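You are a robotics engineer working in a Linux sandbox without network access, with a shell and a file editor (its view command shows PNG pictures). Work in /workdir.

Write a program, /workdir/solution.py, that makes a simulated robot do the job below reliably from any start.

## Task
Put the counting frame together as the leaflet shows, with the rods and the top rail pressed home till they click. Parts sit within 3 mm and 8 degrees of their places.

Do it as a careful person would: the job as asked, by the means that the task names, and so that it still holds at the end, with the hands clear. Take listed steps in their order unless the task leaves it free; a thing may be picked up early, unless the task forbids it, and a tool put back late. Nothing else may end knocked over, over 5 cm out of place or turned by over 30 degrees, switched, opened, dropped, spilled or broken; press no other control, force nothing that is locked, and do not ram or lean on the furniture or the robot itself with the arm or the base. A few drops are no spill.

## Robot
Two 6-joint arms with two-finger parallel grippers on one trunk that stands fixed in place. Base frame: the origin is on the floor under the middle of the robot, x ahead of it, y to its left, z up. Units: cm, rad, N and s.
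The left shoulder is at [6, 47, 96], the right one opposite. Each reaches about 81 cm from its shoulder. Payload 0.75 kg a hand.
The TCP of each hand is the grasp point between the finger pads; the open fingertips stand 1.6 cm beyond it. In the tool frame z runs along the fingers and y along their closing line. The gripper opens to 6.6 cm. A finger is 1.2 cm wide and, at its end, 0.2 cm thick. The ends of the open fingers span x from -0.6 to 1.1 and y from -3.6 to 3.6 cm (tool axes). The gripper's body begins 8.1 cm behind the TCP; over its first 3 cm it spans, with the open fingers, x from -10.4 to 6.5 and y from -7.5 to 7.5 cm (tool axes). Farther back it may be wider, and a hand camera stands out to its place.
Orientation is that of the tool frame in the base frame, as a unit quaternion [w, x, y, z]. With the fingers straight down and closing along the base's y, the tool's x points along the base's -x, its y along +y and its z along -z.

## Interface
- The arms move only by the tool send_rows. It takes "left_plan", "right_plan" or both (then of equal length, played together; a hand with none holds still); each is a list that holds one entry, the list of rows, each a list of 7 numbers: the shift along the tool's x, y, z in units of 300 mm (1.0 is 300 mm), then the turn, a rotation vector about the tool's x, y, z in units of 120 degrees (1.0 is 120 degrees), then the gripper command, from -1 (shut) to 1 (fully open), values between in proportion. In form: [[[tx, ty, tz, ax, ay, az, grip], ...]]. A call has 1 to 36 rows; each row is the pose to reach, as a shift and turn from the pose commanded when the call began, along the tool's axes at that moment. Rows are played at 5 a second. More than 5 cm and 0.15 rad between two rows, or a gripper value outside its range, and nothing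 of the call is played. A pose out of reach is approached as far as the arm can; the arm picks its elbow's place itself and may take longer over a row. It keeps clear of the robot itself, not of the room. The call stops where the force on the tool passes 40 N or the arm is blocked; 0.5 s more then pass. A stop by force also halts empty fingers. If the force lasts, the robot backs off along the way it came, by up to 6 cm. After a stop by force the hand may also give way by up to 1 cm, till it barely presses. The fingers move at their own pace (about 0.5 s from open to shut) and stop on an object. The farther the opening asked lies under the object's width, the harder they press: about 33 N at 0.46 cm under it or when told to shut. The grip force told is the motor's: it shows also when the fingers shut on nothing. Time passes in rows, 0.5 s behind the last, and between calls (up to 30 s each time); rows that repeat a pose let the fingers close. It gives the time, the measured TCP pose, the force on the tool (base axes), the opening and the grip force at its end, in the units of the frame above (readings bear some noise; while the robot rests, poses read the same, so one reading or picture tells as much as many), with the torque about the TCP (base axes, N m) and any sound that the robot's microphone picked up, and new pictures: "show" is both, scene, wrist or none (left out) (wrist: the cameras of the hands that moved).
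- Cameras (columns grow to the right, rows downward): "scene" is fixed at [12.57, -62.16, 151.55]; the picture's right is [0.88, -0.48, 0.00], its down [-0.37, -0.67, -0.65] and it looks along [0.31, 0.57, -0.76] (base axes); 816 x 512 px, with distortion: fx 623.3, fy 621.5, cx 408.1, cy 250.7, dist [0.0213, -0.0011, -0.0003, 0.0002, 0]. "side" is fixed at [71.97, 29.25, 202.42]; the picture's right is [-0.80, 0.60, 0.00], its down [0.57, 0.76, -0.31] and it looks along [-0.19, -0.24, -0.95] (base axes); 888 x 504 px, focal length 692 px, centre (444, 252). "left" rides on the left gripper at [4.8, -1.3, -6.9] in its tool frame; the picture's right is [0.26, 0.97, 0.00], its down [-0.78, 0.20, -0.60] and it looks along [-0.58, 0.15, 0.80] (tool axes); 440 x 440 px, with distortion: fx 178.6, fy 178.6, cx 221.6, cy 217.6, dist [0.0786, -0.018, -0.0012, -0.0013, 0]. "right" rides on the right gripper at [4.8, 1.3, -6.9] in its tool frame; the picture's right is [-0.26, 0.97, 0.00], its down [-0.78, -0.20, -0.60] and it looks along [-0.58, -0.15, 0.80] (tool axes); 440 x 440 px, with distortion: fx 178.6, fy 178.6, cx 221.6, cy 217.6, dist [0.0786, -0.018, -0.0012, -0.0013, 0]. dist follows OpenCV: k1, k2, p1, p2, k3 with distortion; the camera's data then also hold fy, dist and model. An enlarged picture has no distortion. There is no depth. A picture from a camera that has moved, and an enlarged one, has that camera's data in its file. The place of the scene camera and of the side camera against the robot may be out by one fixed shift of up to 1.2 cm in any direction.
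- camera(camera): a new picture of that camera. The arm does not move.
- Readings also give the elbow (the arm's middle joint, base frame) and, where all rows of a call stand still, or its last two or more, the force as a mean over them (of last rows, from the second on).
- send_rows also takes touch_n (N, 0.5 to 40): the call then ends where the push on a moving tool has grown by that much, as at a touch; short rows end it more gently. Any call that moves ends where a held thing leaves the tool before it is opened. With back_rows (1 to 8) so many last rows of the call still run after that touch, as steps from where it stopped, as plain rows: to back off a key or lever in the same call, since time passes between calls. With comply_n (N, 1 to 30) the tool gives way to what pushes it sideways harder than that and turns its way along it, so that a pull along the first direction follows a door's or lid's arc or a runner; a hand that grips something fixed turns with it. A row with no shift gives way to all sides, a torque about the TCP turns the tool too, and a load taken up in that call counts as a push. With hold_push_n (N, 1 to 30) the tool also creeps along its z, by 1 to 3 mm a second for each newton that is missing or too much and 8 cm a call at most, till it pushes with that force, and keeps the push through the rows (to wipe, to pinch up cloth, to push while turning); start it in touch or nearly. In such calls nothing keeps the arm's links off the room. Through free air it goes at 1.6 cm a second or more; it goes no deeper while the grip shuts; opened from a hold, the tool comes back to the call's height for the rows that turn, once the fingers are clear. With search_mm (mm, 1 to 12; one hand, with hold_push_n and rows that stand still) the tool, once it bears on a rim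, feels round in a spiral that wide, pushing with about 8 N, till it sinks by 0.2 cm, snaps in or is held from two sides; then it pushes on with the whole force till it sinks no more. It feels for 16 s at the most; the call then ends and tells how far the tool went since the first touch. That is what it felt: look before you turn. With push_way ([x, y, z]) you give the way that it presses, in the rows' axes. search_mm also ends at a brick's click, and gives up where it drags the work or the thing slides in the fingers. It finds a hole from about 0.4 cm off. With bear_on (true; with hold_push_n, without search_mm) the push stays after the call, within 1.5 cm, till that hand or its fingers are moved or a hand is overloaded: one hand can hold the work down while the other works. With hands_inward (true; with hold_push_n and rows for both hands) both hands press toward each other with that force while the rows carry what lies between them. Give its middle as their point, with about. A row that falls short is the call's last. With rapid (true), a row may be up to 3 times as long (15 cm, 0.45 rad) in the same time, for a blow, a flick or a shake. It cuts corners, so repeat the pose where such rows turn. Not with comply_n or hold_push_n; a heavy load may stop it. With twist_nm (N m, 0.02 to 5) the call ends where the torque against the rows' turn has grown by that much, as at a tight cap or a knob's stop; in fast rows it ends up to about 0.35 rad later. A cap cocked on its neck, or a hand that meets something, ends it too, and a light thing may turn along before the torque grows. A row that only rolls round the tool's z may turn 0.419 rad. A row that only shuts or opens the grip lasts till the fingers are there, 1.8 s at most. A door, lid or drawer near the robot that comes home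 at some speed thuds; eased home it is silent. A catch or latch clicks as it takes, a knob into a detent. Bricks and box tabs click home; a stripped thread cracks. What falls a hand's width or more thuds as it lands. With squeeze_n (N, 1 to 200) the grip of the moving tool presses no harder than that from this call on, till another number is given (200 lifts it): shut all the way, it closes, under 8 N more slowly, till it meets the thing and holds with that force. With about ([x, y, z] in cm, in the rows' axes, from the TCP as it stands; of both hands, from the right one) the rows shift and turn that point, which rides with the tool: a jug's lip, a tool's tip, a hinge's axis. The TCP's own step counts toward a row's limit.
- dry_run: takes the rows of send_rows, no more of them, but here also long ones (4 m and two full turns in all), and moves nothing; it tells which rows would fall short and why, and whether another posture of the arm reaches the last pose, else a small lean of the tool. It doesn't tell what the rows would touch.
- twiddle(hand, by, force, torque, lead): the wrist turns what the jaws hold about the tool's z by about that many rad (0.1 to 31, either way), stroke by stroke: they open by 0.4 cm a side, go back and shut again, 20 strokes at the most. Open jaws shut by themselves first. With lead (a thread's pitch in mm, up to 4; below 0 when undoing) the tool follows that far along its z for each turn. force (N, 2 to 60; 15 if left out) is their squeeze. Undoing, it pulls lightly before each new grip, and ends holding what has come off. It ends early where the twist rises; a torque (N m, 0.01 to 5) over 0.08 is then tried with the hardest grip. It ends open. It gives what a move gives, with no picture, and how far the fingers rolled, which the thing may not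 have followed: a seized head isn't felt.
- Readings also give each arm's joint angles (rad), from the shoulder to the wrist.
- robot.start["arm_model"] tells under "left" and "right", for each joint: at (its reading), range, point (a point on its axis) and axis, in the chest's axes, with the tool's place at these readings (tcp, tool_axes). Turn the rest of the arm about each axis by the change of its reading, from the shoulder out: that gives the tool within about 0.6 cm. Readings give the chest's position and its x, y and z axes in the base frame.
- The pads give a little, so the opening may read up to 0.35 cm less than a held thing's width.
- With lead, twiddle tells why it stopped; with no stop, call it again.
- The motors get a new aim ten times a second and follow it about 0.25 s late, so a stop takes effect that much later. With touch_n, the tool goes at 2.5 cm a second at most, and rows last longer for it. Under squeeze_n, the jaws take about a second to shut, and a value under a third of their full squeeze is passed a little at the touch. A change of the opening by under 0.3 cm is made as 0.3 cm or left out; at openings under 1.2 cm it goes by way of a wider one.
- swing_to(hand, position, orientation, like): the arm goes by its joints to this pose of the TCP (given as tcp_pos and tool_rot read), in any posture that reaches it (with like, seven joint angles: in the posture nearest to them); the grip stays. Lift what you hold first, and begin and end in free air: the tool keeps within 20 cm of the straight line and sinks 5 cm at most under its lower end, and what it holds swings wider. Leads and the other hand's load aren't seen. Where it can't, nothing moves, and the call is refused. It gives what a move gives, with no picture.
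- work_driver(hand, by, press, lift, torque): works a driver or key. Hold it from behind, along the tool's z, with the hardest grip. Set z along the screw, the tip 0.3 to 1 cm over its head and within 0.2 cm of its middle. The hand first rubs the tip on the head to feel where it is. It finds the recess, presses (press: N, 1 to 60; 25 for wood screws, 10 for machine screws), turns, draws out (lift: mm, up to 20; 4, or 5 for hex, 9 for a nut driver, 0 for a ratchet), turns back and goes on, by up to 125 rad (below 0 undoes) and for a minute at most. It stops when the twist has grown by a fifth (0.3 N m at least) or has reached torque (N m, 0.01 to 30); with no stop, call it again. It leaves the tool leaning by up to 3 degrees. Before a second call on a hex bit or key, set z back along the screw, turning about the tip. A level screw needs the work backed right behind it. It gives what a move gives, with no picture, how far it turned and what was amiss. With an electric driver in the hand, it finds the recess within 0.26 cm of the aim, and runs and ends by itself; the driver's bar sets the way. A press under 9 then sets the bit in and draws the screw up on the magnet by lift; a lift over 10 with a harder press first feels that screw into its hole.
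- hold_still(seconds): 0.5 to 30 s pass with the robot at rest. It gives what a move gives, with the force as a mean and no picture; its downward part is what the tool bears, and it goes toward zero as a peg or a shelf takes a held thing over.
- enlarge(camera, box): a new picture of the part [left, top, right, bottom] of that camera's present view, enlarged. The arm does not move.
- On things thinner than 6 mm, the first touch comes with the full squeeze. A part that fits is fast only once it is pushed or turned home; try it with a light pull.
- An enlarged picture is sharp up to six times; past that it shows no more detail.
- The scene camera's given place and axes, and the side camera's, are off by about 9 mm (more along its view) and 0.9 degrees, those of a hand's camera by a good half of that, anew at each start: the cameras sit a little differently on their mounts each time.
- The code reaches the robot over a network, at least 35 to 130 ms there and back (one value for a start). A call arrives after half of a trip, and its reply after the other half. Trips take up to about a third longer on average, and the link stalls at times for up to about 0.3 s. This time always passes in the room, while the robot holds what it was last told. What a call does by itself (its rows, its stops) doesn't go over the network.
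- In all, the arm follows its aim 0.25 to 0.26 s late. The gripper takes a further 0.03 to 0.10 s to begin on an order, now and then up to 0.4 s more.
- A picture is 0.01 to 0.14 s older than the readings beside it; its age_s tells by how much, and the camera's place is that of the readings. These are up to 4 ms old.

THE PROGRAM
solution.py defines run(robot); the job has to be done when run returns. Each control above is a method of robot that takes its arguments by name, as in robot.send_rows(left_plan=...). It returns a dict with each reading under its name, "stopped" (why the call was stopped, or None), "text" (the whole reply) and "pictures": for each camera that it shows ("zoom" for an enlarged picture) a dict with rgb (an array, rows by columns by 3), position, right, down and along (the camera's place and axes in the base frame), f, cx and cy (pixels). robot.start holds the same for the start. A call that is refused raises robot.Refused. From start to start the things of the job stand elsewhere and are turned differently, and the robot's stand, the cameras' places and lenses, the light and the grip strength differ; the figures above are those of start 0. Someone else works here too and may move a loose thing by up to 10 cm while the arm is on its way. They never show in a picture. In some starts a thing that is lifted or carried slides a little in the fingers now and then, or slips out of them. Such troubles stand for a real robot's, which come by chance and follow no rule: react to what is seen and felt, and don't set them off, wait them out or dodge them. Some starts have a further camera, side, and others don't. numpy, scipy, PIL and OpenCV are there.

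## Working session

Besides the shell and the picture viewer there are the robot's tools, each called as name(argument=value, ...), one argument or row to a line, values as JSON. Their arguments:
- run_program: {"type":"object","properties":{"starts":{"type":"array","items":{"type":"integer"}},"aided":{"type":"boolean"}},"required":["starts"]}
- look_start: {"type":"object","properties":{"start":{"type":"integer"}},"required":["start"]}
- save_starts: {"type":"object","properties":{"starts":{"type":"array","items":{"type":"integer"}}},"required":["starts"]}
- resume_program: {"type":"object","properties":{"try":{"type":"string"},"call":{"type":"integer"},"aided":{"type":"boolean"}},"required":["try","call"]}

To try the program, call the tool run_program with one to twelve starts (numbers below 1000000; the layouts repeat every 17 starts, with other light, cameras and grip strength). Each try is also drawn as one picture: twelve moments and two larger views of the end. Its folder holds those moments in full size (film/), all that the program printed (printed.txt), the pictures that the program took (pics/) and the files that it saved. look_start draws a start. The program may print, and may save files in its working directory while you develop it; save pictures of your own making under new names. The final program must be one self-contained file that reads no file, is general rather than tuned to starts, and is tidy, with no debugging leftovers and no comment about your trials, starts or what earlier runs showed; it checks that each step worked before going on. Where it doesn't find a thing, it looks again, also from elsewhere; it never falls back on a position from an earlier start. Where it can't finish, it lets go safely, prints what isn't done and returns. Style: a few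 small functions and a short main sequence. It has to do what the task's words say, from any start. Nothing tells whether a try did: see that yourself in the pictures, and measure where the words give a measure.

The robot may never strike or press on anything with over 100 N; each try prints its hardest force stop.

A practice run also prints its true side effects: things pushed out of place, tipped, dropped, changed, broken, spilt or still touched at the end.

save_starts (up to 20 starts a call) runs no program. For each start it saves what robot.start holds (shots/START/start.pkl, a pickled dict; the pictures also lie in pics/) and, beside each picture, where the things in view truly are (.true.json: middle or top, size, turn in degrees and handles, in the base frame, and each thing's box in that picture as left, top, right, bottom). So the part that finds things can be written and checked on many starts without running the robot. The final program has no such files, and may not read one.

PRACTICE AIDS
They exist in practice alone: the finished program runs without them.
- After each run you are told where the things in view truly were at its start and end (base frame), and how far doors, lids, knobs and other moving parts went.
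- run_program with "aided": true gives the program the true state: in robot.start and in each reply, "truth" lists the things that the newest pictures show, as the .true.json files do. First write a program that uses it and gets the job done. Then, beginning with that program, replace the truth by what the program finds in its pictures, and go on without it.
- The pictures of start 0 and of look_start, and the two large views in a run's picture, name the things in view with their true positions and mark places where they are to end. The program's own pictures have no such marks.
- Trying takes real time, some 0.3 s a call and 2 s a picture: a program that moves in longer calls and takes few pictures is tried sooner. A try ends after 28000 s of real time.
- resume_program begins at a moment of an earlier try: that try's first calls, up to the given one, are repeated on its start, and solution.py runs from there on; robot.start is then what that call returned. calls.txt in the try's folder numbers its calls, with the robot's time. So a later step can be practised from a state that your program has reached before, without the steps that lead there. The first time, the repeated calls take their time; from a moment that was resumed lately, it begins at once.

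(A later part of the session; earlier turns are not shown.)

```bash
cd /workdir/my && cat p3_arm.py p4_motion.py p5_find.py
```

```text
# ---------------------------------------------------------------- the arms

# Sections through a finger from its tip back: z, then (x, x, y) of its inner and of its outer face.
FINGER = [(1.6, (-0.18, 0.83, 0.03), (-0.18, 0.83, 0.2)), (-1.9, (-1.46, 2.0, 0.39), (-0.9, 1.38, 2.11)),
          (-5.5, (-2.8, 2.9, 0.75), (-2.0, 2.0, 2.9))]


@lru_cache(None)
def hand_solids(width):
    """The gripper in the tool's axes, opened to a width: the fingers' tips, their roots, then the rest."""
    fingers = [Solid([[x, side * (width / 2 + face[2]), z] for z, *faces in FINGER[k:k + 2] for face in faces for x in face[:2]])
               for k in (0, 1) for side in (-1, 1)]
    blocks = [((-2.4, 2.4), (-width / 2 - 2.7, width / 2 + 2.7), (-7.3, -5.5)), ((-1.8, 1.8), (-7.6, 7.6), (-9.8, -7.3)),
              ((-3.9, 3.1), (-3, 3), (-23, -7.3)), ((-11.4, -3), (-2.4, 2.4), (-13.6, -9.4)), ((3, 6.4), (-2.2, 2.2), (-9, -7.2))]
    return fingers + [box(*block, spacing=0.8) for block in blocks]


JOINTS = [0, 1, 3, 4, 5, 6]


class Kinematics:
    """An arm's chain of joints, with the errors of its six readings and of its camera's mount."""

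    def __init__(self, start, side):
        model, chest = start["arm_model"][side], pose(start["chest position"], np.array(start["chest axes"]).T)
        self.side, self.errors, self.white = side, np.zeros(12), np.full(3, 140.0)
        self.zero, self.limits = np.array(model["at"])[JOINTS], np.array(model["range"])[JOINTS]
        self.pivots = apply(chest, model["point"])[JOINTS]
        self.axes = unit(np.array(model["axis"]) @ chest[:3, :3].T)[JOINTS]
        self.tip = chest @ pose(model["tcp"], Rotation.from_matrix(np.array(model["tool_axes"]).T).as_matrix())
        self.held = None
        self.read(start)
        self.mount = inverse(self.chain(self.q)[0]) @ camera_pose(start["pictures"][side])

    def read(self, reply):
        turn = Rotation.from_quat(np.roll(reply[self.side + "_tool_rot"], -1)).as_matrix()
        self.q = self.joints(pose(reply[self.side + "_tcp_pos"], turn), np.array(reply[self.side + "_joint angles"])[JOINTS])
        self.width, self.force = reply[self.side + "_grip_width"], np.array(reply[self.side + "_wrist_force"])

    def chain(self, q):
        """The tool's pose, and the joints' places and axes, at these angles."""
        frame, pivots, axes = np.eye(4), [], []
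        for pivot, axis, angle in zip(self.pivots, self.axes, q - self.zero):
            pivots.append(frame[:3, :3] @ pivot + frame[:3, 3])
            axes.append(frame[:3, :3] @ axis)
            turn = pose(turn=axis * angle)
            turn[:3, 3] = pivot - turn[:3, :3] @ pivot
            frame = frame @ turn
        return frame @ self.tip, np.array(pivots), np.array(axes)

    def joints(self, target, q):
        """The angles near q that give a pose, or None."""
        for _ in range(40):
            tool, pivots, axes = self.chain(q)
            miss = np.r_[target[:3, 3] - tool[:3, 3], Rotation.from_matrix(target[:3, :3] @ tool[:3, :3].T).as_rotvec() * 20]
            if norm(miss) < 2e-3:
                return q
            slopes = np.c_[np.cross(axes, tool[:3, 3] - pivots), axes * 20]
            step = np.linalg.solve(slopes @ slopes.T + 1e-3 * np.eye(6), slopes @ miss)
            q = q + step * min(1, 0.4 / abs(step).max())
        return None

    def tool(self, q=None):
        """Where the tool truly is at these readings."""
        return self.chain((self.q if q is None else q) + self.errors[:6])[0]


REACH, WRIST = 59.9, (0, 0, -20)
STIFFNESS = np.array([400, 250, 400, 40, 110, 40]) * 100.0


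class Arm(Kinematics):
    """Moves an arm so that the tool truly follows a path, in spite of its joints' friction."""

    def __init__(self, robot, side):
        super().__init__(robot.start, side)
        self.robot, self.aim, self.goal, self.heading, self.trim = robot, self.q, self.q, np.ones(6), 0.0
        self.opening, self.in_hand, self.clicks, self.adrift = 6.6, np.eye(4), 0, True

    def lag(self, q, heading):
        """How far the joints trail their command when they move one way or the other."""
        reach = norm((self.chain(q)[1][4] - self.pivots[1])[:2])
        return np.where(heading > 0, [0.003, -0.003, 0.001, 0.004, 0.003, 0.003],
                        [-0.003, -0.012 - 0.0007 * reach, -0.016, -0.004, -0.005, -0.003])

    def solve(self, target, q=None):
        """The readings near q at which the tool truly has this pose, or None."""
        angles = self.joints(target, (self.q if q is None else q) + self.errors[:6])
        return None if angles is None else angles - self.errors[:6]

    def posture(self, target):
        """The readings for a pose with the elbow up and the wrist bent the usual way, or None."""
        if self.stretch(target) > REACH or (q := self.solve(target, self.zero)) is None:
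            return None
        if np.sin(q[4]) < 0:
            q = self.solve(target, q * [1, 1, 1, 1, -1, 1] + [0, 0, 0, np.pi, 0, np.pi])
        return None if q is None else (q + np.pi) % (2 * np.pi) - np.pi

    def stretch(self, target):
        """How far the wrist is from the shoulder."""
        return norm(apply(target, WRIST) - self.pivots[1])

    def within_reach(self, target):
        """A pose, drawn towards the shoulder as far as it takes to reach it."""
        return pose(unit(self.pivots[1] - apply(target, WRIST)) * max(0, self.stretch(target) - REACH + 0.5)) @ target

    def leeway(self, q):
        """How far the joints are from their limits."""
        return (np.ptp(self.limits, axis=1) / 2 - abs(q - self.limits.mean(1))).min()

    def allows(self, q):
        return q is not None and self.leeway(q) > 0.04

    def fix_aim(self):
        """Commands the present pose outright, since rows only count from the last command."""
        frame = self.chain(self.q + self.lag(self.q, -np.ones(6)) * [0, 1, 1, 0, 0, 0])[0]
        reply = self.robot.swing_to(hand=self.side, position=frame[:3, 3].tolist(), like=np.insert(self.q, 2, 0).tolist(),
                                    orientation=np.roll(Rotation.from_matrix(frame[:3, :3]).as_quat(), 1).tolist())
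        self.heading, self.adrift = -np.ones(6), False
        self.arrive(reply, self.joints(frame, self.q), self.q)

    def row_count(self, one, other):
        """How many rows it takes from some angles to others."""
        step = twist(inverse(self.chain(one)[0]) @ self.chain(other)[0])
        return max(norm(step[:3]) / 4.4, norm(step[3:]) / 0.135, abs(other - one).max() / 0.25)

    def swing(self, goal):
        """Moves all joints evenly to these angles."""
        if self.adrift:
            self.fix_aim()
        way, self.trim = np.linspace(self.goal, goal, 11), 0.0
        self.follow(np.linspace(self.goal, goal, int(12 * max(map(self.row_count, way, way[1:]))) + 2)[1:])

    def arrive(self, reply, aim, goal):
        """Takes in a move's reply."""
        self.read(reply)
        self.aim, self.goal = aim, goal
        self.clicks += "snap" in reply.get("heard", "")
        if reply["stopped"]:
            self.aim, self.goal, self.trim, self.adrift = self.q, self.q, 0.0, True
            raise Missed("the %s arm stopped: %s" % (self.side, reply["stopped"]))

    def follow(self, goals):
        """Leads the joints through these angles; where one turns back, its slack is taken up first."""
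        aims = [self.aim]
        for last, goal in zip([self.goal, *goals], goals):
            turning = (goal - last) * self.heading < -3e-4
            self.heading = np.where(turning, -self.heading, self.heading)
            lag = self.lag(goal, self.heading) + self.trim
            for aim in [last + lag] * int(turning[1:3].any()) + [goal + lag]:
                aims += list(np.linspace(aims[-1], aim, int(self.row_count(aims[-1], aim)) + 2)[1:])
        for k in range(1, len(aims), 36):
            self.send(aims[k:k + 36], goals[-1])

    def send(self, aims, goal):
        back = inverse(self.chain(self.aim)[0])
        steps = np.array([twist(back @ self.chain(aim)[0]) for aim in aims])
        rows = np.c_[steps[:, :3] / 30, steps[:, 3:] / np.radians(120), np.full(len(steps), self.opening / 3.3 - 1)]
        self.arrive(self.robot.send_rows(**{self.side + "_plan": [rows.tolist()]}), aims[-1], goal)

    def line(self, target, step):
        """The joints' angles along a straight line to a pose."""
        start, goals = self.tool(self.goal), [self.goal]
        change = twist(inverse(start) @ target)
        for share in np.linspace(0, 1, int(max(norm(change[:3]) / step, norm(change[3:]) / 0.06)) + 2)[1:]:
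            goals.append(self.solve(start @ pose(*np.split(change * share, 2)), goals[-1]))
            if goals[-1] is None:
                raise Missed("a move is out of the %s arm's reach" % self.side)
        return goals[1:]

    def slide(self, target, step=1.5):
        self.follow(self.line(target, step))

    def grip(self, opening):
        if opening != self.opening:
            self.opening = opening
            self.follow([self.goal] * 2)

    def come_down(self, target, point, within, way=UP):
        """Comes down on a pose, the same way each time, till a point that rides with the tool is truly in place."""
        for _ in range(5):
            goals = self.line(pose(way) @ target, 1.5)
            goal = self.line(target, 50)[-1]
            start = goals[-1] - 0.008 * np.sign(goal - goals[-1])
            self.follow([*goals, start, start, *np.linspace(start, goal, 5)[1:]])
            miss = apply(self.tool(), point) - apply(target, point)
            note("come_down", miss)  # dev
            if norm(miss[:2]) < within and abs(miss[2]) < 0.15:
                break
            self.trim = self.trim + 0.7 * (goal - self.q)

    def give(self, point):
        """How far the joints give per newton when the tool bears down on a point that rides with it."""
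        tool, pivots, axes = self.chain(self.goal)
        return np.cross(axes, apply(tool, point) - pivots) @ -UP / STIFFNESS

    def look(self):
        return View(self.robot.camera(camera=self.side)["pictures"][self.side], self)

    def look_closely(self, view, points):
        """An enlarged view of the part of a view in which these points lie."""
        pixels, size = view.pixels(points), view.rgb.shape[0]
        half = np.clip(np.ptp(pixels, axis=0).max() / 2 + 12, 40, size / 2)
        middle = np.clip((pixels.min(0) + pixels.max(0)) / 2, half, size - half)
        part = np.r_[middle - half, middle + half].astype(int).tolist()
        return View(self.robot.enlarge(camera=self.side, box=part)["pictures"]["zoom"], self, True)


def facing(place, azimuth, pitch, roll=0.0):
    """A tool pose: the fingers point down and, by the pitch, towards the azimuth; the camera is under them."""
    turn = Rotation.from_euler("ZYZ", [azimuth, 180 - pitch, roll], degrees=True)
    return pose(place, turn.as_matrix())


def withdrawn(tool, up, back):
    """A tool pose, raised and drawn back against the way that the fingers point."""
    return pose(UP * up - back * unit(tool[:3, 2] * [1, 1, 0])) @ tool


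SURVEY = {"right": [((27, -32, 102), 10, -12, 0), ((37, -40, 104), -10, 18, 25), ((35, -16, 102), 25, 3, -30),
                    ((38, -8, 101), 10, 35, 0), ((28, -10, 101), 65, -8, 20), ((40, -18, 100), 70, 28, -15),
                    ((36, -28, 99), -25, 35, -10)],
          "left": [((27, 20, 102), -10, -12, 0), ((37, 26, 104), 10, 18, -25), ((34, 12, 102), -25, 3, 30),
                   ((38, 2, 101), -10, 35, 0), ((27, 7, 101), -65, -5, -20), ((40, 12, 100), -70, 28, 15),
                   ((36, 18, 99), 25, 35, 10)]}
PARK = {"right": ((22, -42, 107), 0, 0), "left": ((22, 42, 107), 0, 0)}


# ---------------------------------------------------------------- finding things

CELL = 1 / 3
GRID = np.stack(np.meshgrid(np.arange(12, 82, CELL), np.arange(-68, 42, CELL), indexing="ij"), -1)


def overhead(view, height):
    """The picture as seen from above on a level plane, and where it shows that plane well."""
    points = np.dstack([GRID, np.full(GRID.shape[:2], height)])
    seen = unit(view.eye - points)[..., 2] > 0.45
    seen[seen] = view.shows(points[seen])
    return view.colours(view.pixels(points)), seen


def table_grey(views, height):
    """The colour in which a camera shows the table."""
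    samples = np.concatenate([rgb[seen] for rgb, seen in (overhead(view, height) for view in views)])
    samples = samples[(np.ptp(samples, axis=1) < 0.17 * samples.max(1)) & (samples.min(1) > 0.4)]
    return np.median(samples, 0) * views[0].arm.white


def smooth(image, inside):
    return cv2.filter2D(image.astype(np.float32), -1, inside / inside.sum(), borderType=cv2.BORDER_CONSTANT)


def peaks(score, least, apart):
    """The cells of the local maxima of a score, best first."""
    cells = np.argwhere((score > least) & (score >= cv2.dilate(score, np.ones((apart, apart)))))
    return sorted(map(tuple, cells), key=lambda cell: -score[cell])


def spot_beads(view, table):
    """The beads that lie on the table in a view."""
    rgb, seen = overhead(view, table + 1.1)
    radius = norm(np.mgrid[-10:11, -10:11] * CELL, axis=0)
    found = []
    for colour in BEADS:
        like = likeness(rgb, colour) * seen
        score = smooth(like, (radius > 0.5) & (radius < 1.6)) - smooth(like, (radius > 2.5) & (radius < 3.2))
        for cell in peaks(score, 0.4, 9):
            bead = part("bead", pose([*GRID[cell], table + BEAD / 2]), colour)
            match = locate([bead], [view], (0.5, 0.5, 0.2), 0, reaches=(4, 2, 2))
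            if match > 0.22 and all(norm(bead.place - other.place) > 2 for other in found):
                found.append(bead)
    return found


def agreeing(pairs, places, owners):
    """Those pairs of sightings that agree on the shift between their two views."""
    kept = []
    for both in np.unique(owners[pairs], axis=0):
        near = pairs[(owners[pairs] == both).all(1)]
        shifts = places[near[:, 0]] - places[near[:, 1]]
        agree = norm(shifts[:, None] - shifts, axis=2) < 1.3
        kept += list(near[agree[agree.sum(1).argmax()]]) * int(agree.sum(1).max() > 2)
    return np.array(kept)


ERROR_SPREAD = np.array([0.01, 0.01, 0.01, 0.035, 0.035, 0.035, 0.4, 0.4, 0.4, 0.008, 0.008, 0.008])


def set_errors(views, errors):
    """Gives the two arms these errors, in units of their spread."""
    for view in views:
        view.arm.errors = errors[:12] * ERROR_SPREAD if view.arm.side == "left" else errors[12:24] * ERROR_SPREAD
        view.update()


def calibrate_on_beads(views, table):
    """Sets the arms' errors so that all views agree on where the beads lie; gives the table's height."""
    sightings = [(k, bead) for k, view in enumerate(views) for bead in spot_beads(view, table)]
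    if not sightings:
        raise Missed("no beads are in view")
    owners = np.array([k for k, _ in sightings])
    rays = np.array([apply(views[k].back, bead.place) for k, bead in sightings])

    def places(unknowns):
        set_errors(views, unknowns)
        frames = np.array([view.pose for view in views])[owners]
        eyes, ways = frames[:, :3, 3], np.einsum("nij,nj->ni", frames[:, :3, :3], rays)
        return eyes + ways * (table + 2 * unknowns[24] + BEAD / 2 - eyes[:, 2:]) / ways[:, 2:]

    def misses(unknowns, pairs):
        return np.r_[np.diff(places(unknowns)[pairs], axis=1).ravel() / 0.3, unknowns * 0.3]

    unknowns = np.zeros(25)
    for gate, across in ((8, False), (8, True), (3, True), (1, True)):
        seen = places(unknowns)
        pairs = np.array([(i, j) for (i, (one, bead)), (j, (other, twin)) in combinations(enumerate(sightings), 2)
                          if one != other and bead.colour == twin.colour and norm(seen[i] - seen[j]) < gate
                          and (across or views[one].arm is views[other].arm)])
        pairs = agreeing(pairs, seen, owners) if gate == 8 and len(pairs) else pairs
        if len(pairs) < 20:
            raise Missed("the views don't agree on the beads")
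        unknowns = least_squares(misses, unknowns, args=(pairs,), loss="cauchy" if across else "soft_l1", max_nfev=25).x
    places(unknowns)
    return table + 2 * unknowns[24]


def find_beads(views, table):
    """The beads that the views show, those seen most often first."""
    sightings = [bead for view in views for bead in spot_beads(view, table)]
    groups = [[other for other in sightings if other.colour == bead.colour and norm(other.place - bead.place) < 0.8]
              for bead in sightings]
    found = []
    for group in sorted(groups, key=len, reverse=True):
        bead = part("bead", pose([*np.mean([b.place[:2] for b in group], 0), table + BEAD / 2]), group[0].colour)
        if all(norm(bead.place - other.place) > 3 for other in found):
            found.append(bead)
    return found


def likely_places(name, views, table):
    """Poses for a block in which its top has the right colour and its surroundings don't, the likeliest first."""
    colour, solids, _ = SHAPES[name]
    length, width, height = solids[0].corners.max(0)
    layers = [overhead(view, table + height) for view in views]
    like = sum(likeness(rgb, colour) * seen for rgb, seen in layers) / (sum(seen for _, seen in layers) + 0.1)
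    size = int((norm([length, width]) + 2) / CELL)
    x, y = np.mgrid[-size:size + 1, -size:size + 1] * CELL
    angles, scores = np.radians(np.arange(0, 180, 4)), []
    for angle in angles:
        out = np.maximum(abs(x * np.cos(angle) + y * np.sin(angle)) - length, abs(y * np.cos(angle) - x * np.sin(angle)) - width)
        scores.append(smooth(like, out < 0) - smooth(like, (out > 0.3) & (out < 1.6)))
    scores = np.array(scores)
    return [pose([*GRID[cell], table], UP * angles[scores[:, cell[0], cell[1]].argmax()]) for cell in peaks(scores.max(0), 0.1, 13)]


def find_block(name, views, table, others, known):
    """The block of this kind whose edges fit the views best, with its match; it is sought first where it was known."""
    tries = [(0, None)]
    for frame in [levelled(thing.pose) for thing in known if thing.name == name] + likely_places(name, views, table)[:16]:
        block = part(name, pose([*frame[:2, 3], table], frame[:3, :3]))
        if max(match for match, _ in tries) < 0.35 and all(thing.distance(block.points) > -0.5 for thing in others):
            tries.append((locate([block], views, (1, 1, 0), (0, 0, 0.06), others, (12, 12, 6, 3, 2)), block))
            note("   try", name, frame[:2, 3], tries[-1][0], block.place)  # dev
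    return max(tries, key=lambda pair: pair[0])


def refine(views, things, table):
    """Fits the arms' errors, the table's height and the things that stand on it together; gives that height."""
    arms = {view.arm.side: view.arm for view in views}
    errors = np.concatenate([arms[side].errors / ERROR_SPREAD for side in ("left", "right")])
    guesses = [thing.pose for thing in things]

    def arrange(unknowns):
        set_errors(views, errors + unknowns[:24])
        for thing, guess, (x, y, turn) in zip(things, guesses, unknowns[25:].reshape(-1, 3)):
            thing.pose = guess @ pose([x, y, unknowns[24]], UP * 0.03 * turn * (thing.name != "bead"))

    pairs = [(view, thing) for view in views for thing in (view.tips, *things)]
    fit(pairs, arrange, 25 + 3 * len(things), things, (6, 3, 2))
    return table + things[0].place[2] - guesses[0][2, 3]


def colours_round(beads, views):
    """Samples of what lies round the beads, and which of them are grey like the table."""
    points = np.concatenate([bead.place + ring(12) * 3.1 - UP * 0.8 for bead in beads])
    samples = np.concatenate([view.colours(view.pixels(points)[None])[0, view.shows(points)] for view in views])
    return samples, np.ptp(samples, axis=1) < 0.18 * samples.max(1)


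def bead_match(bead, views, others):
    """Fits a bead to all views and gives its match; one with little table round it, as in the leaflet, counts less."""
    match = locate([bead], views, (0.3, 0.3, 0), 0, others, (3, 2), ample=0.3)
    return match * min(1, 2 * colours_round([bead], views)[1].mean())


def bare_table(views, table, front):
    """The cells behind a front line in which some view shows plain table."""
    bare = np.zeros(GRID.shape[:2], bool)
    for view in views:
        rgb, seen = overhead(view, table + 0.15)
        red, green, blue = cv2.split(np.log(cv2.GaussianBlur(rgb, (0, 0), 0.8) + 0.03))
        rough = cv2.morphologyEx(green, cv2.MORPH_GRADIENT, np.ones((3, 3)))
        bare |= seen & (abs(red - green) < 0.033) & (abs(green - blue) < 0.05) & (green > -0.9) & (rough < 0.15)
    return (depth_in(bare) > 0.4) & (GRID[..., 0] > front)


def depth_in(cells):
    return cv2.distanceTransform(cells.astype(np.uint8), cv2.DIST_L2, 5) * CELL


def footprints(things):
    cells = np.zeros(GRID.shape[:2], np.uint8)
    for thing in things:
        corners = np.round((thing.points[:, :2] - GRID[0, 0]) / CELL).astype(np.int32)
        cv2.fillConvexPoly(cells, cv2.convexHull(corners[:, ::-1].copy()), 1)
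    return cells > 0


def largest(cells):
    _, labels, stats, _ = cv2.connectedComponentsWithStats(cells.astype(np.uint8))
    return labels == 1 + stats[1:, cv2.CC_STAT_AREA].argmax()


class Scenery:
    """Whatever else hides the table, taken to be tall unless it is small."""

    def __init__(self, bare, table, things):
        free = largest(depth_in(~bare & (depth_in(~footprints(things)) > 1.5)) < 1.1)
        top = cv2.convexHull(np.argwhere(free & bare)[:, ::-1].astype(np.int32))
        top = cv2.fillConvexPoly(np.zeros(bare.shape, np.uint8), top, 1)
        self.room = depth_in(free & (top > 0)) - 1
        blocked = (depth_in(np.maximum.accumulate(top)) > 2.5) & ~free
        _, labels, stats, _ = cv2.connectedComponentsWithStats(blocked.astype(np.uint8))
        tall = blocked & (stats[labels, cv2.CC_STAT_AREA] * CELL ** 2 > 30)
        self.layers = [(depth_in(~blocked), np.full(bare.shape, table + 2.5)), (depth_in(~tall), table + 14.5 + 1.2 * depth_in(tall))]

    def distance(self, points):
        cells = tuple(np.clip(np.round((points[:, :2] - GRID[0, 0]) / CELL).astype(int), 0, np.array(self.room.shape) - 1).T)
        return min(np.maximum(beside[cells] - 0.6, points[:, 2] - top[cells]).min() for beside, top in self.layers)
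```

```bash
cd /workdir/my && cat p6_bench.py p7_plan.py
```

```text
# ---------------------------------------------------------------- the bench

FOREARM = [box((-2.6, 2.6), (-3, 3), (-20, 0), 1.5)]
TRUNK = box((-30, 18.4), (-62, 62), (76.8, 83.4), 50)
STOPS = [(6, 0), (1, 8), (13, 0), (8, 8), (20, 3), (16, 14)]
LEAST_MATCH = {"stand": 0.18, "holder": 0.25, "beam": 0.33, "rail": 0.33, "bead": 0.38, "rod": 0.15}


class Bench:
    """What stands on the table, and moves that keep clear of it."""

    def __init__(self, robot):
        self.arms = [Arm(robot, side) for side in ("right", "left")]
        self.table, self.things, self.bare, self.scenery = 73.0, [], False, None
        self.active, self.rounds, self.close_match = self.arms[0], 0, 0.45

    @property
    def stand(self):
        return self.things[0]

    @property
    def clicks(self):
        return sum(arm.clicks for arm in self.arms)

    def loose(self, name, colour=None):
        return [thing for thing in self.things if thing.name == name and thing.seat is None and colour in (None, thing.colour)]

    def group(self, base):
        return [base] + [thing for thing in self.things if thing.base is base]

    def clearance(self, arm, q, width, load=None, ignore=None):
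        """How far the hand, the forearm and a load (a thing and its pose in the tool's axes) keep from all else."""
        tool, pivots, axes = arm.chain(q + arm.errors[:6])
        ahead = unit(pivots[4] - pivots[3])
        movers = [Thing("hand", None, hand_solids(round(width, 1)), frame=tool),
                  Thing("forearm", None, FOREARM, frame=pose(pivots[4], np.c_[np.cross(axes[4], ahead), axes[4], ahead]))]
        if load:
            movers.append(Thing("load", None, load[0].solids, frame=tool @ load[1]))
        points = np.concatenate([mover.points for mover in movers])
        least = min(3.0, points[:, 2].min() - self.table + 0.9, TRUNK.distance(points).min(),
                    self.scenery.distance(points) if self.scenery else 3.0)
        for thing in self.things:
            if thing is not ignore and thing is not arm.held and (gap := thing.distance(points)) < 3:
                least = min(least, gap, *(mover.distance(thing.points) for mover in movers))
        return least

    def swing_room(self, arm, start, end):
        """The least clearance along a swing, with credit near its ends, where the hand is meant to be close."""
        load = arm.held and (arm.held, arm.in_hand)
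        first, last = (q + arm.lag(q, end - start) * share for q, share in ((start, 0), (end, 1)))
        count = int(abs(end - start) @ [50, 50, 35, 8, 20, 8] / 3) + 2
        least = 3.0
        for share in np.linspace(0, 1, count)[1:]:
            aim = first + (last - first) * share
            q = np.clip(start, aim - arm.lag(aim, np.ones(6)), aim - arm.lag(aim, -np.ones(6)))
            least = min(least, self.clearance(arm, q, arm.width, load) + max(0, 1 - min(share, 1 - share) * count / 3))
            if least < 0:
                break
        return least

    def travel(self, arm, goal):
        """Swings an arm to these angles by the shortest clear way; the other arm waits aside."""
        if not arm.allows(goal):
            raise Missed("a pose is out of the %s arm's reach" % arm.side)
        if self.active is not arm:
            self.park()
        self.active = arm
        stops = [[q, *filter(arm.allows, (arm.solve(arm.within_reach(withdrawn(arm.tool(q), *stop)), q) for stop in STOPS))]
                 for q in (arm.q, goal)]
        room = lru_cache(None)(lambda one, other: self.swing_room(arm, np.array(one), np.array(other)))
        best = 0.3, None
        for i, j in sorted(product(range(len(stops[0])), range(len(stops[1]))), key=lambda pair: sum(pair) + 2 * all(pair)):
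            route = [arm.q, *[stops[0][i]] * (i > 0), *[stops[1][j]] * (j > 0), goal]
            least = min(room(tuple(one), tuple(other)) for one, other in zip(route, route[1:]))
            if least > best[0]:
                best = least, route
            if least > 1.6:
                break
        if best[1] is None:
            raise Missed("the %s arm has no clear way" % arm.side)
        for q in best[1][1:]:
            arm.swing(q)

    def park(self):
        self.travel(self.active, self.active.posture(facing(*PARK[self.active.side])))

    def look_round(self):
        """Views of the table through both hands' cameras, from somewhat other places each time."""
        views, change = [], (0, 1, -1)[self.rounds % 3]
        self.rounds += 1
        for arm in sorted(self.arms, key=lambda arm: arm is self.active):
            for place, azimuth, pitch, roll in SURVEY[arm.side]:
                goal = arm.posture(facing(place + np.array([-abs(change), 2 * change, abs(change)]), azimuth, pitch + 4 * change, roll))
                if arm.allows(goal) and self.clearance(arm, goal, 6.6) > 2:
                    self.travel(arm, goal)
                    if not arm.held:
                        arm.grip(6.6)
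                    views.append(arm.look())
        return views

    def find_parts(self, views, leniency=0.0):
        """Finds the stand, on which what is built rides along, and the loose things on the table."""
        known = self.things
        match, stand = find_block("stand", views, self.table, [], known)
        note("FOUND stand", match)  # dev
        if match < LEAST_MATCH["stand"] - leniency:
            raise Missed("the stand can't be found")
        kept = [thing for thing in self.things if thing.seat is not None or thing is self.active.held]
        self.things = [stand, *kept]
        for thing in kept:
            if thing.seat is not None:
                thing.base, thing.pose = stand, stand.pose @ thing.seat
        for name in ("holder", "beam", "rail"):
            if all(thing.name != name for thing in kept):
                match, block = find_block(name, views, self.table, self.things, known)
                note("FOUND", name, match, block and block.place)  # dev
                self.things += [block] * int(match > LEAST_MATCH[name] - leniency)
        beads = [(bead_match(bead, views, self.things), bead) for bead in find_beads(views, self.table)
                 if all(thing.distance(bead.points) > -0.4 for thing in self.things)]
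        note("FOUND beads", *["%s%.2f" % (b.colour[0], m) for m, b in beads])  # dev
        for colour, count in BEADS.items():
            found = [bead for match, bead in sorted(beads, key=lambda pair: -pair[0]) if bead.colour == colour and match > LEAST_MATCH["bead"]]
            self.things += found[:count - sum(thing.colour == colour for thing in kept)]

    def find_rods(self, views):
        for holder, k in product(self.loose("holder"), (-1, 0, 1)):
            mouth = holder.pose @ pose([k * 4.25, 0, 2])
            rod = part("rod", mouth @ pose(UP * (14.63 - ROD)))
            match = locate([rod], views, (0.1, 0.1, 0.1), (0.04, 0.04, 0), self.things, (6, 3, 2), mouth)
            note("FOUND rod", match)  # dev
            if match > LEAST_MATCH["rod"]:
                rod.base = holder
                self.things.append(rod)

    def calibrate(self, views):
        """Finds the arms' errors, the table's height and its colour in each camera."""
        own = {arm: [view for view in views if view.arm is arm] for arm in self.arms}
        for arm in self.arms:
            arm.white = table_grey(own[arm], self.table)
        self.table = calibrate_on_beads(views, self.table)
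        beads = find_beads(views, self.table)
        for arm in self.arms:
            samples, grey = colours_round(beads, own[arm])
            arm.white = arm.white * np.median(samples[grey], 0)
        for leniency in (0.08, 0.04, 0):
            self.find_parts(views, leniency)
            self.table = refine(views, self.things, self.table)

    def survey(self):
        """Looks round and finds everything anew."""
        views = self.look_round()
        (self.find_parts if self.scenery else self.calibrate)(views)
        self.find_rods(views)
        self.bare = self.bare | bare_table(views, self.table, min(thing.place[0] for thing in self.things if thing is not self.active.held))
        self.scenery = Scenery(self.bare, self.table, self.things)


# ---------------------------------------------------------------- choosing a grasp

def hold(point, finger, pitch, roll=0):
    """The tool's pose in a part's axes that puts a point of the fingers on a point of the part."""
    return facing(point, 0, pitch, roll) @ pose(-np.array(finger))


CORNER, PAD = (0.83, 0, 1.6), (0.3, 0, 0.6)
BAR_HOLDS = [hold((-x, 0, 0.12), CORNER, pitch) for x, pitch in ((5.3, 42), (5.3, 35), (5.3, 50), (6.6, 45), (6.6, 52), (4, 25), (2, 10))]
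HOLDS = {"bead": [hold((0.25, 0, 0.15 - BEAD / 2), CORNER, pitch) for pitch in (35, 40, 45, 30, 50, 54, 20, 8)],
         "rod": [hold((0, 0, height), PAD, pitch) for height, pitch in ((10.5, 40), (9.3, 45), (12, 35), (8.3, 50), (12.5, 30))],
         "beam": BAR_HOLDS, "rail": BAR_HOLDS}
# With these the hand leans aside, to draw a bar away from what stands beside it.
LEANING = [pose([0, 0, 0.12 + 2.3 * abs(lean)], [lean, 0, 0]) @ hold((-3, 0, 0), CORNER, pitch)
           for lean in (0.2, -0.2, 0.28, -0.28) for pitch in (20, 4)]
# Per part: how far from its middle and how high the shut fingers bear on it, and with which point, pitch and roll.
PRESSES = {"rod": (0, ROD, [((0.3, -0.7 * side, 0.2), pitch, 90 * side) for side in (1, -1) for pitch in (64, 57)]),
           "beam": (PITCH / 2, 1.2, [(CORNER, pitch) for pitch in (45, 55, 35)]),
           "rail": (0, 1.9, [(CORNER, pitch) for pitch in (40, 50, 30)])}
WIDTH = {"bead": 3.6, "rod": 0.8, "beam": 2.6, "rail": 2.6}
GAPE, SLACK = 1.6, 0.6

# The ways to a part and to where it meets its hole or pegs, as (up, back) from the grasp.
TO_PART = {"bead": [(4, 1), (0, 0)], "rod": [(1, 4), (0, 0), (4, 0)], "beam": [(4, 0), (0, 0)], "rail": [(4, 0), (0, 0)]}
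TO_PLACE = {"bead": [(2.65, 0), (-1.35, 0)], "rod": [(2.8, 0.6), (-1.2, 0), (-0.2, 3)],
            "beam": [(1.85, 0), (-5.65, 0), (-2.65, 0)], "rail": [(3.1, 0), (-0.9, 0)]}


def spun(frame, degrees):
    return frame @ pose(turn=UP * np.radians(degrees))


def ease(bench, arm, tool, way, width, thing):
    """How well an arm can follow a way to a tool pose: the clearance, less a little for awkward postures."""
    targets = [withdrawn(tool, *stop) for stop in way]
    if max(map(arm.stretch, targets)) > REACH:
        return -np.inf
    postures = [arm.posture(targets[0])]
    for target in targets[1:]:
        postures.append(arm.solve(target, postures[-1]) if arm.allows(postures[-1]) else None)
    if not all(map(arm.allows, postures)):
        return -np.inf
    bend, leeway, spare = min(q[4] for q in postures), min(map(arm.leeway, postures)), REACH - max(map(arm.stretch, targets))
    room = min(1.0, *(bench.clearance(arm, q, width, ignore=thing) for q in postures))
    return room - np.maximum(0, [0.3 - bend, 0.14 - leeway, 3 - spare, 1.2 - spare]) @ [4, 8, 0.1, 0.7]


def best_spin(bench, arm, thing, frame, grasp, way, width):
    """The turn of a part's frame about its own axis, among those that look alike, that suits the arm best."""
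    outward = unit((frame[:3, 3] - arm.pivots[1]) * [1, 1, 0])
    frames = [spun(frame, spin) for spin in range(0, 360, 180 if width and thing.name in BARS else 8)]
    best = -np.inf, None
    for cost, frame in sorted(((0.2 * (1 - frame[:3, 0] @ outward), frame) for frame in frames), key=lambda pair: pair[0]):
        if best[0] < 0.95 - cost:
            best = max(best, (ease(bench, arm, frame @ grasp, way, width, thing) - cost, frame), key=lambda pair: pair[0])
    return best


def plan(bench, things, place, way, more=()):
    """The room, and the part, arm, hold and frames at both ends, of the best way to take one of the things to a place."""
    name, best = things[0].name, (-np.inf, None)
    for (rank, grasp), arm in product(enumerate([*HOLDS[name], *more]), sorted(bench.arms, key=lambda arm: arm is not bench.active)):
        cost = 0.03 * min(rank, 7 + rank / 8) + 0.05 * (arm is not bench.active)
        if best[0] > 0.7 - cost:
            continue
        there, end = best_spin(bench, arm, things[0], place, grasp, way, WIDTH[name] + SLACK)
        for thing in sorted(things, key=lambda thing: norm(thing.place - arm.pivots[1])):
            if max(best[0], -0.3) < min(there, 0.7) - cost:
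                here, start = best_spin(bench, arm, thing, thing.pose, grasp, TO_PART[name], WIDTH[name] + GAPE)
                best = max(best, (min(here, there) - cost, (thing, arm, grasp, start, end)), key=lambda pair: pair[0])
    return best


def free_spots(bench, name, leaving=()):
    """Frames for a part on the bare table, with room all round, the nearest to the middle of the robot first."""
    room = np.minimum(bench.scenery.room + 1.5, depth_in(~footprints([t for t in bench.things if t.place[2] < bench.table + 3 and t not in leaving])))
    size = SHAPES[name][1][0].corners.max(0)
    room = cv2.erode(room, np.ones((1, 1 + 2 * int((size[0] - size[1]) / CELL))))
    cells = peaks(np.minimum(room, size[1] + 3.5) - 0.08 * norm(GRID - [40, -4], axis=2) + 10 * (room > size[1] + 1.5), 5, 13)
    return [pose([*GRID[cell], bench.table + (name == "bead") * BEAD / 2], UP * np.pi / 2) for cell in cells[:8]]


def plan_relay(bench, things, place, least):
    """A way to put one of the things on a spot from where it can go on to its place with more than the least room."""
    name, best = things[0].name, (least, None)
    for spot in free_spots(bench, name, things if len(things) == 1 else ()):
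        before, things[0].pose = things[0].pose, spot
        onward = plan(bench, things[:1], place, TO_PLACE[name])[0]
        things[0].pose = before
        if onward > best[0]:
            room, choice = plan(bench, things, spot, TO_PART[name], LEANING * (name in BARS))
            best = max(best, (min(room, onward), choice), key=lambda pair: pair[0])
        if best[0] > 0.5:
            break
    return best[1]


def plan_press(bench, thing):
    """The arm, its pose in the part's axes and its point with which to bear on a part; a tilted bar's high end is chosen."""
    aside, height, ways = PRESSES[thing.name]
    tilt = (inverse(bench.stand.pose) @ thing.pose)[2, 0] * (thing.name in BARS)
    top, options = levelled(thing.pose @ pose([np.copysign(6 if abs(tilt) > 0.03 else aside, tilt), 0, height])), []
    for (rank, way), arm in product(enumerate(ways), bench.arms):
        grasp = hold((0, 0, 0), *way)
        score, frame = best_spin(bench, arm, thing, top, grasp, [(3, 0), (0, 0)], 0)
        options.append((score - 0.1 * rank - 0.2 * (arm is not bench.active), arm, frame, grasp, way[0]))
    score, arm, frame, grasp, finger = max(options, key=lambda option: option[0])
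    note("plan press", score, arm.side, frame[:2, 0], finger)  # dev
    if score < -0.2:
        raise Missed("the %s's top is out of reach" % thing.name)
    return arm, inverse(thing.pose) @ frame @ grasp, finger
```

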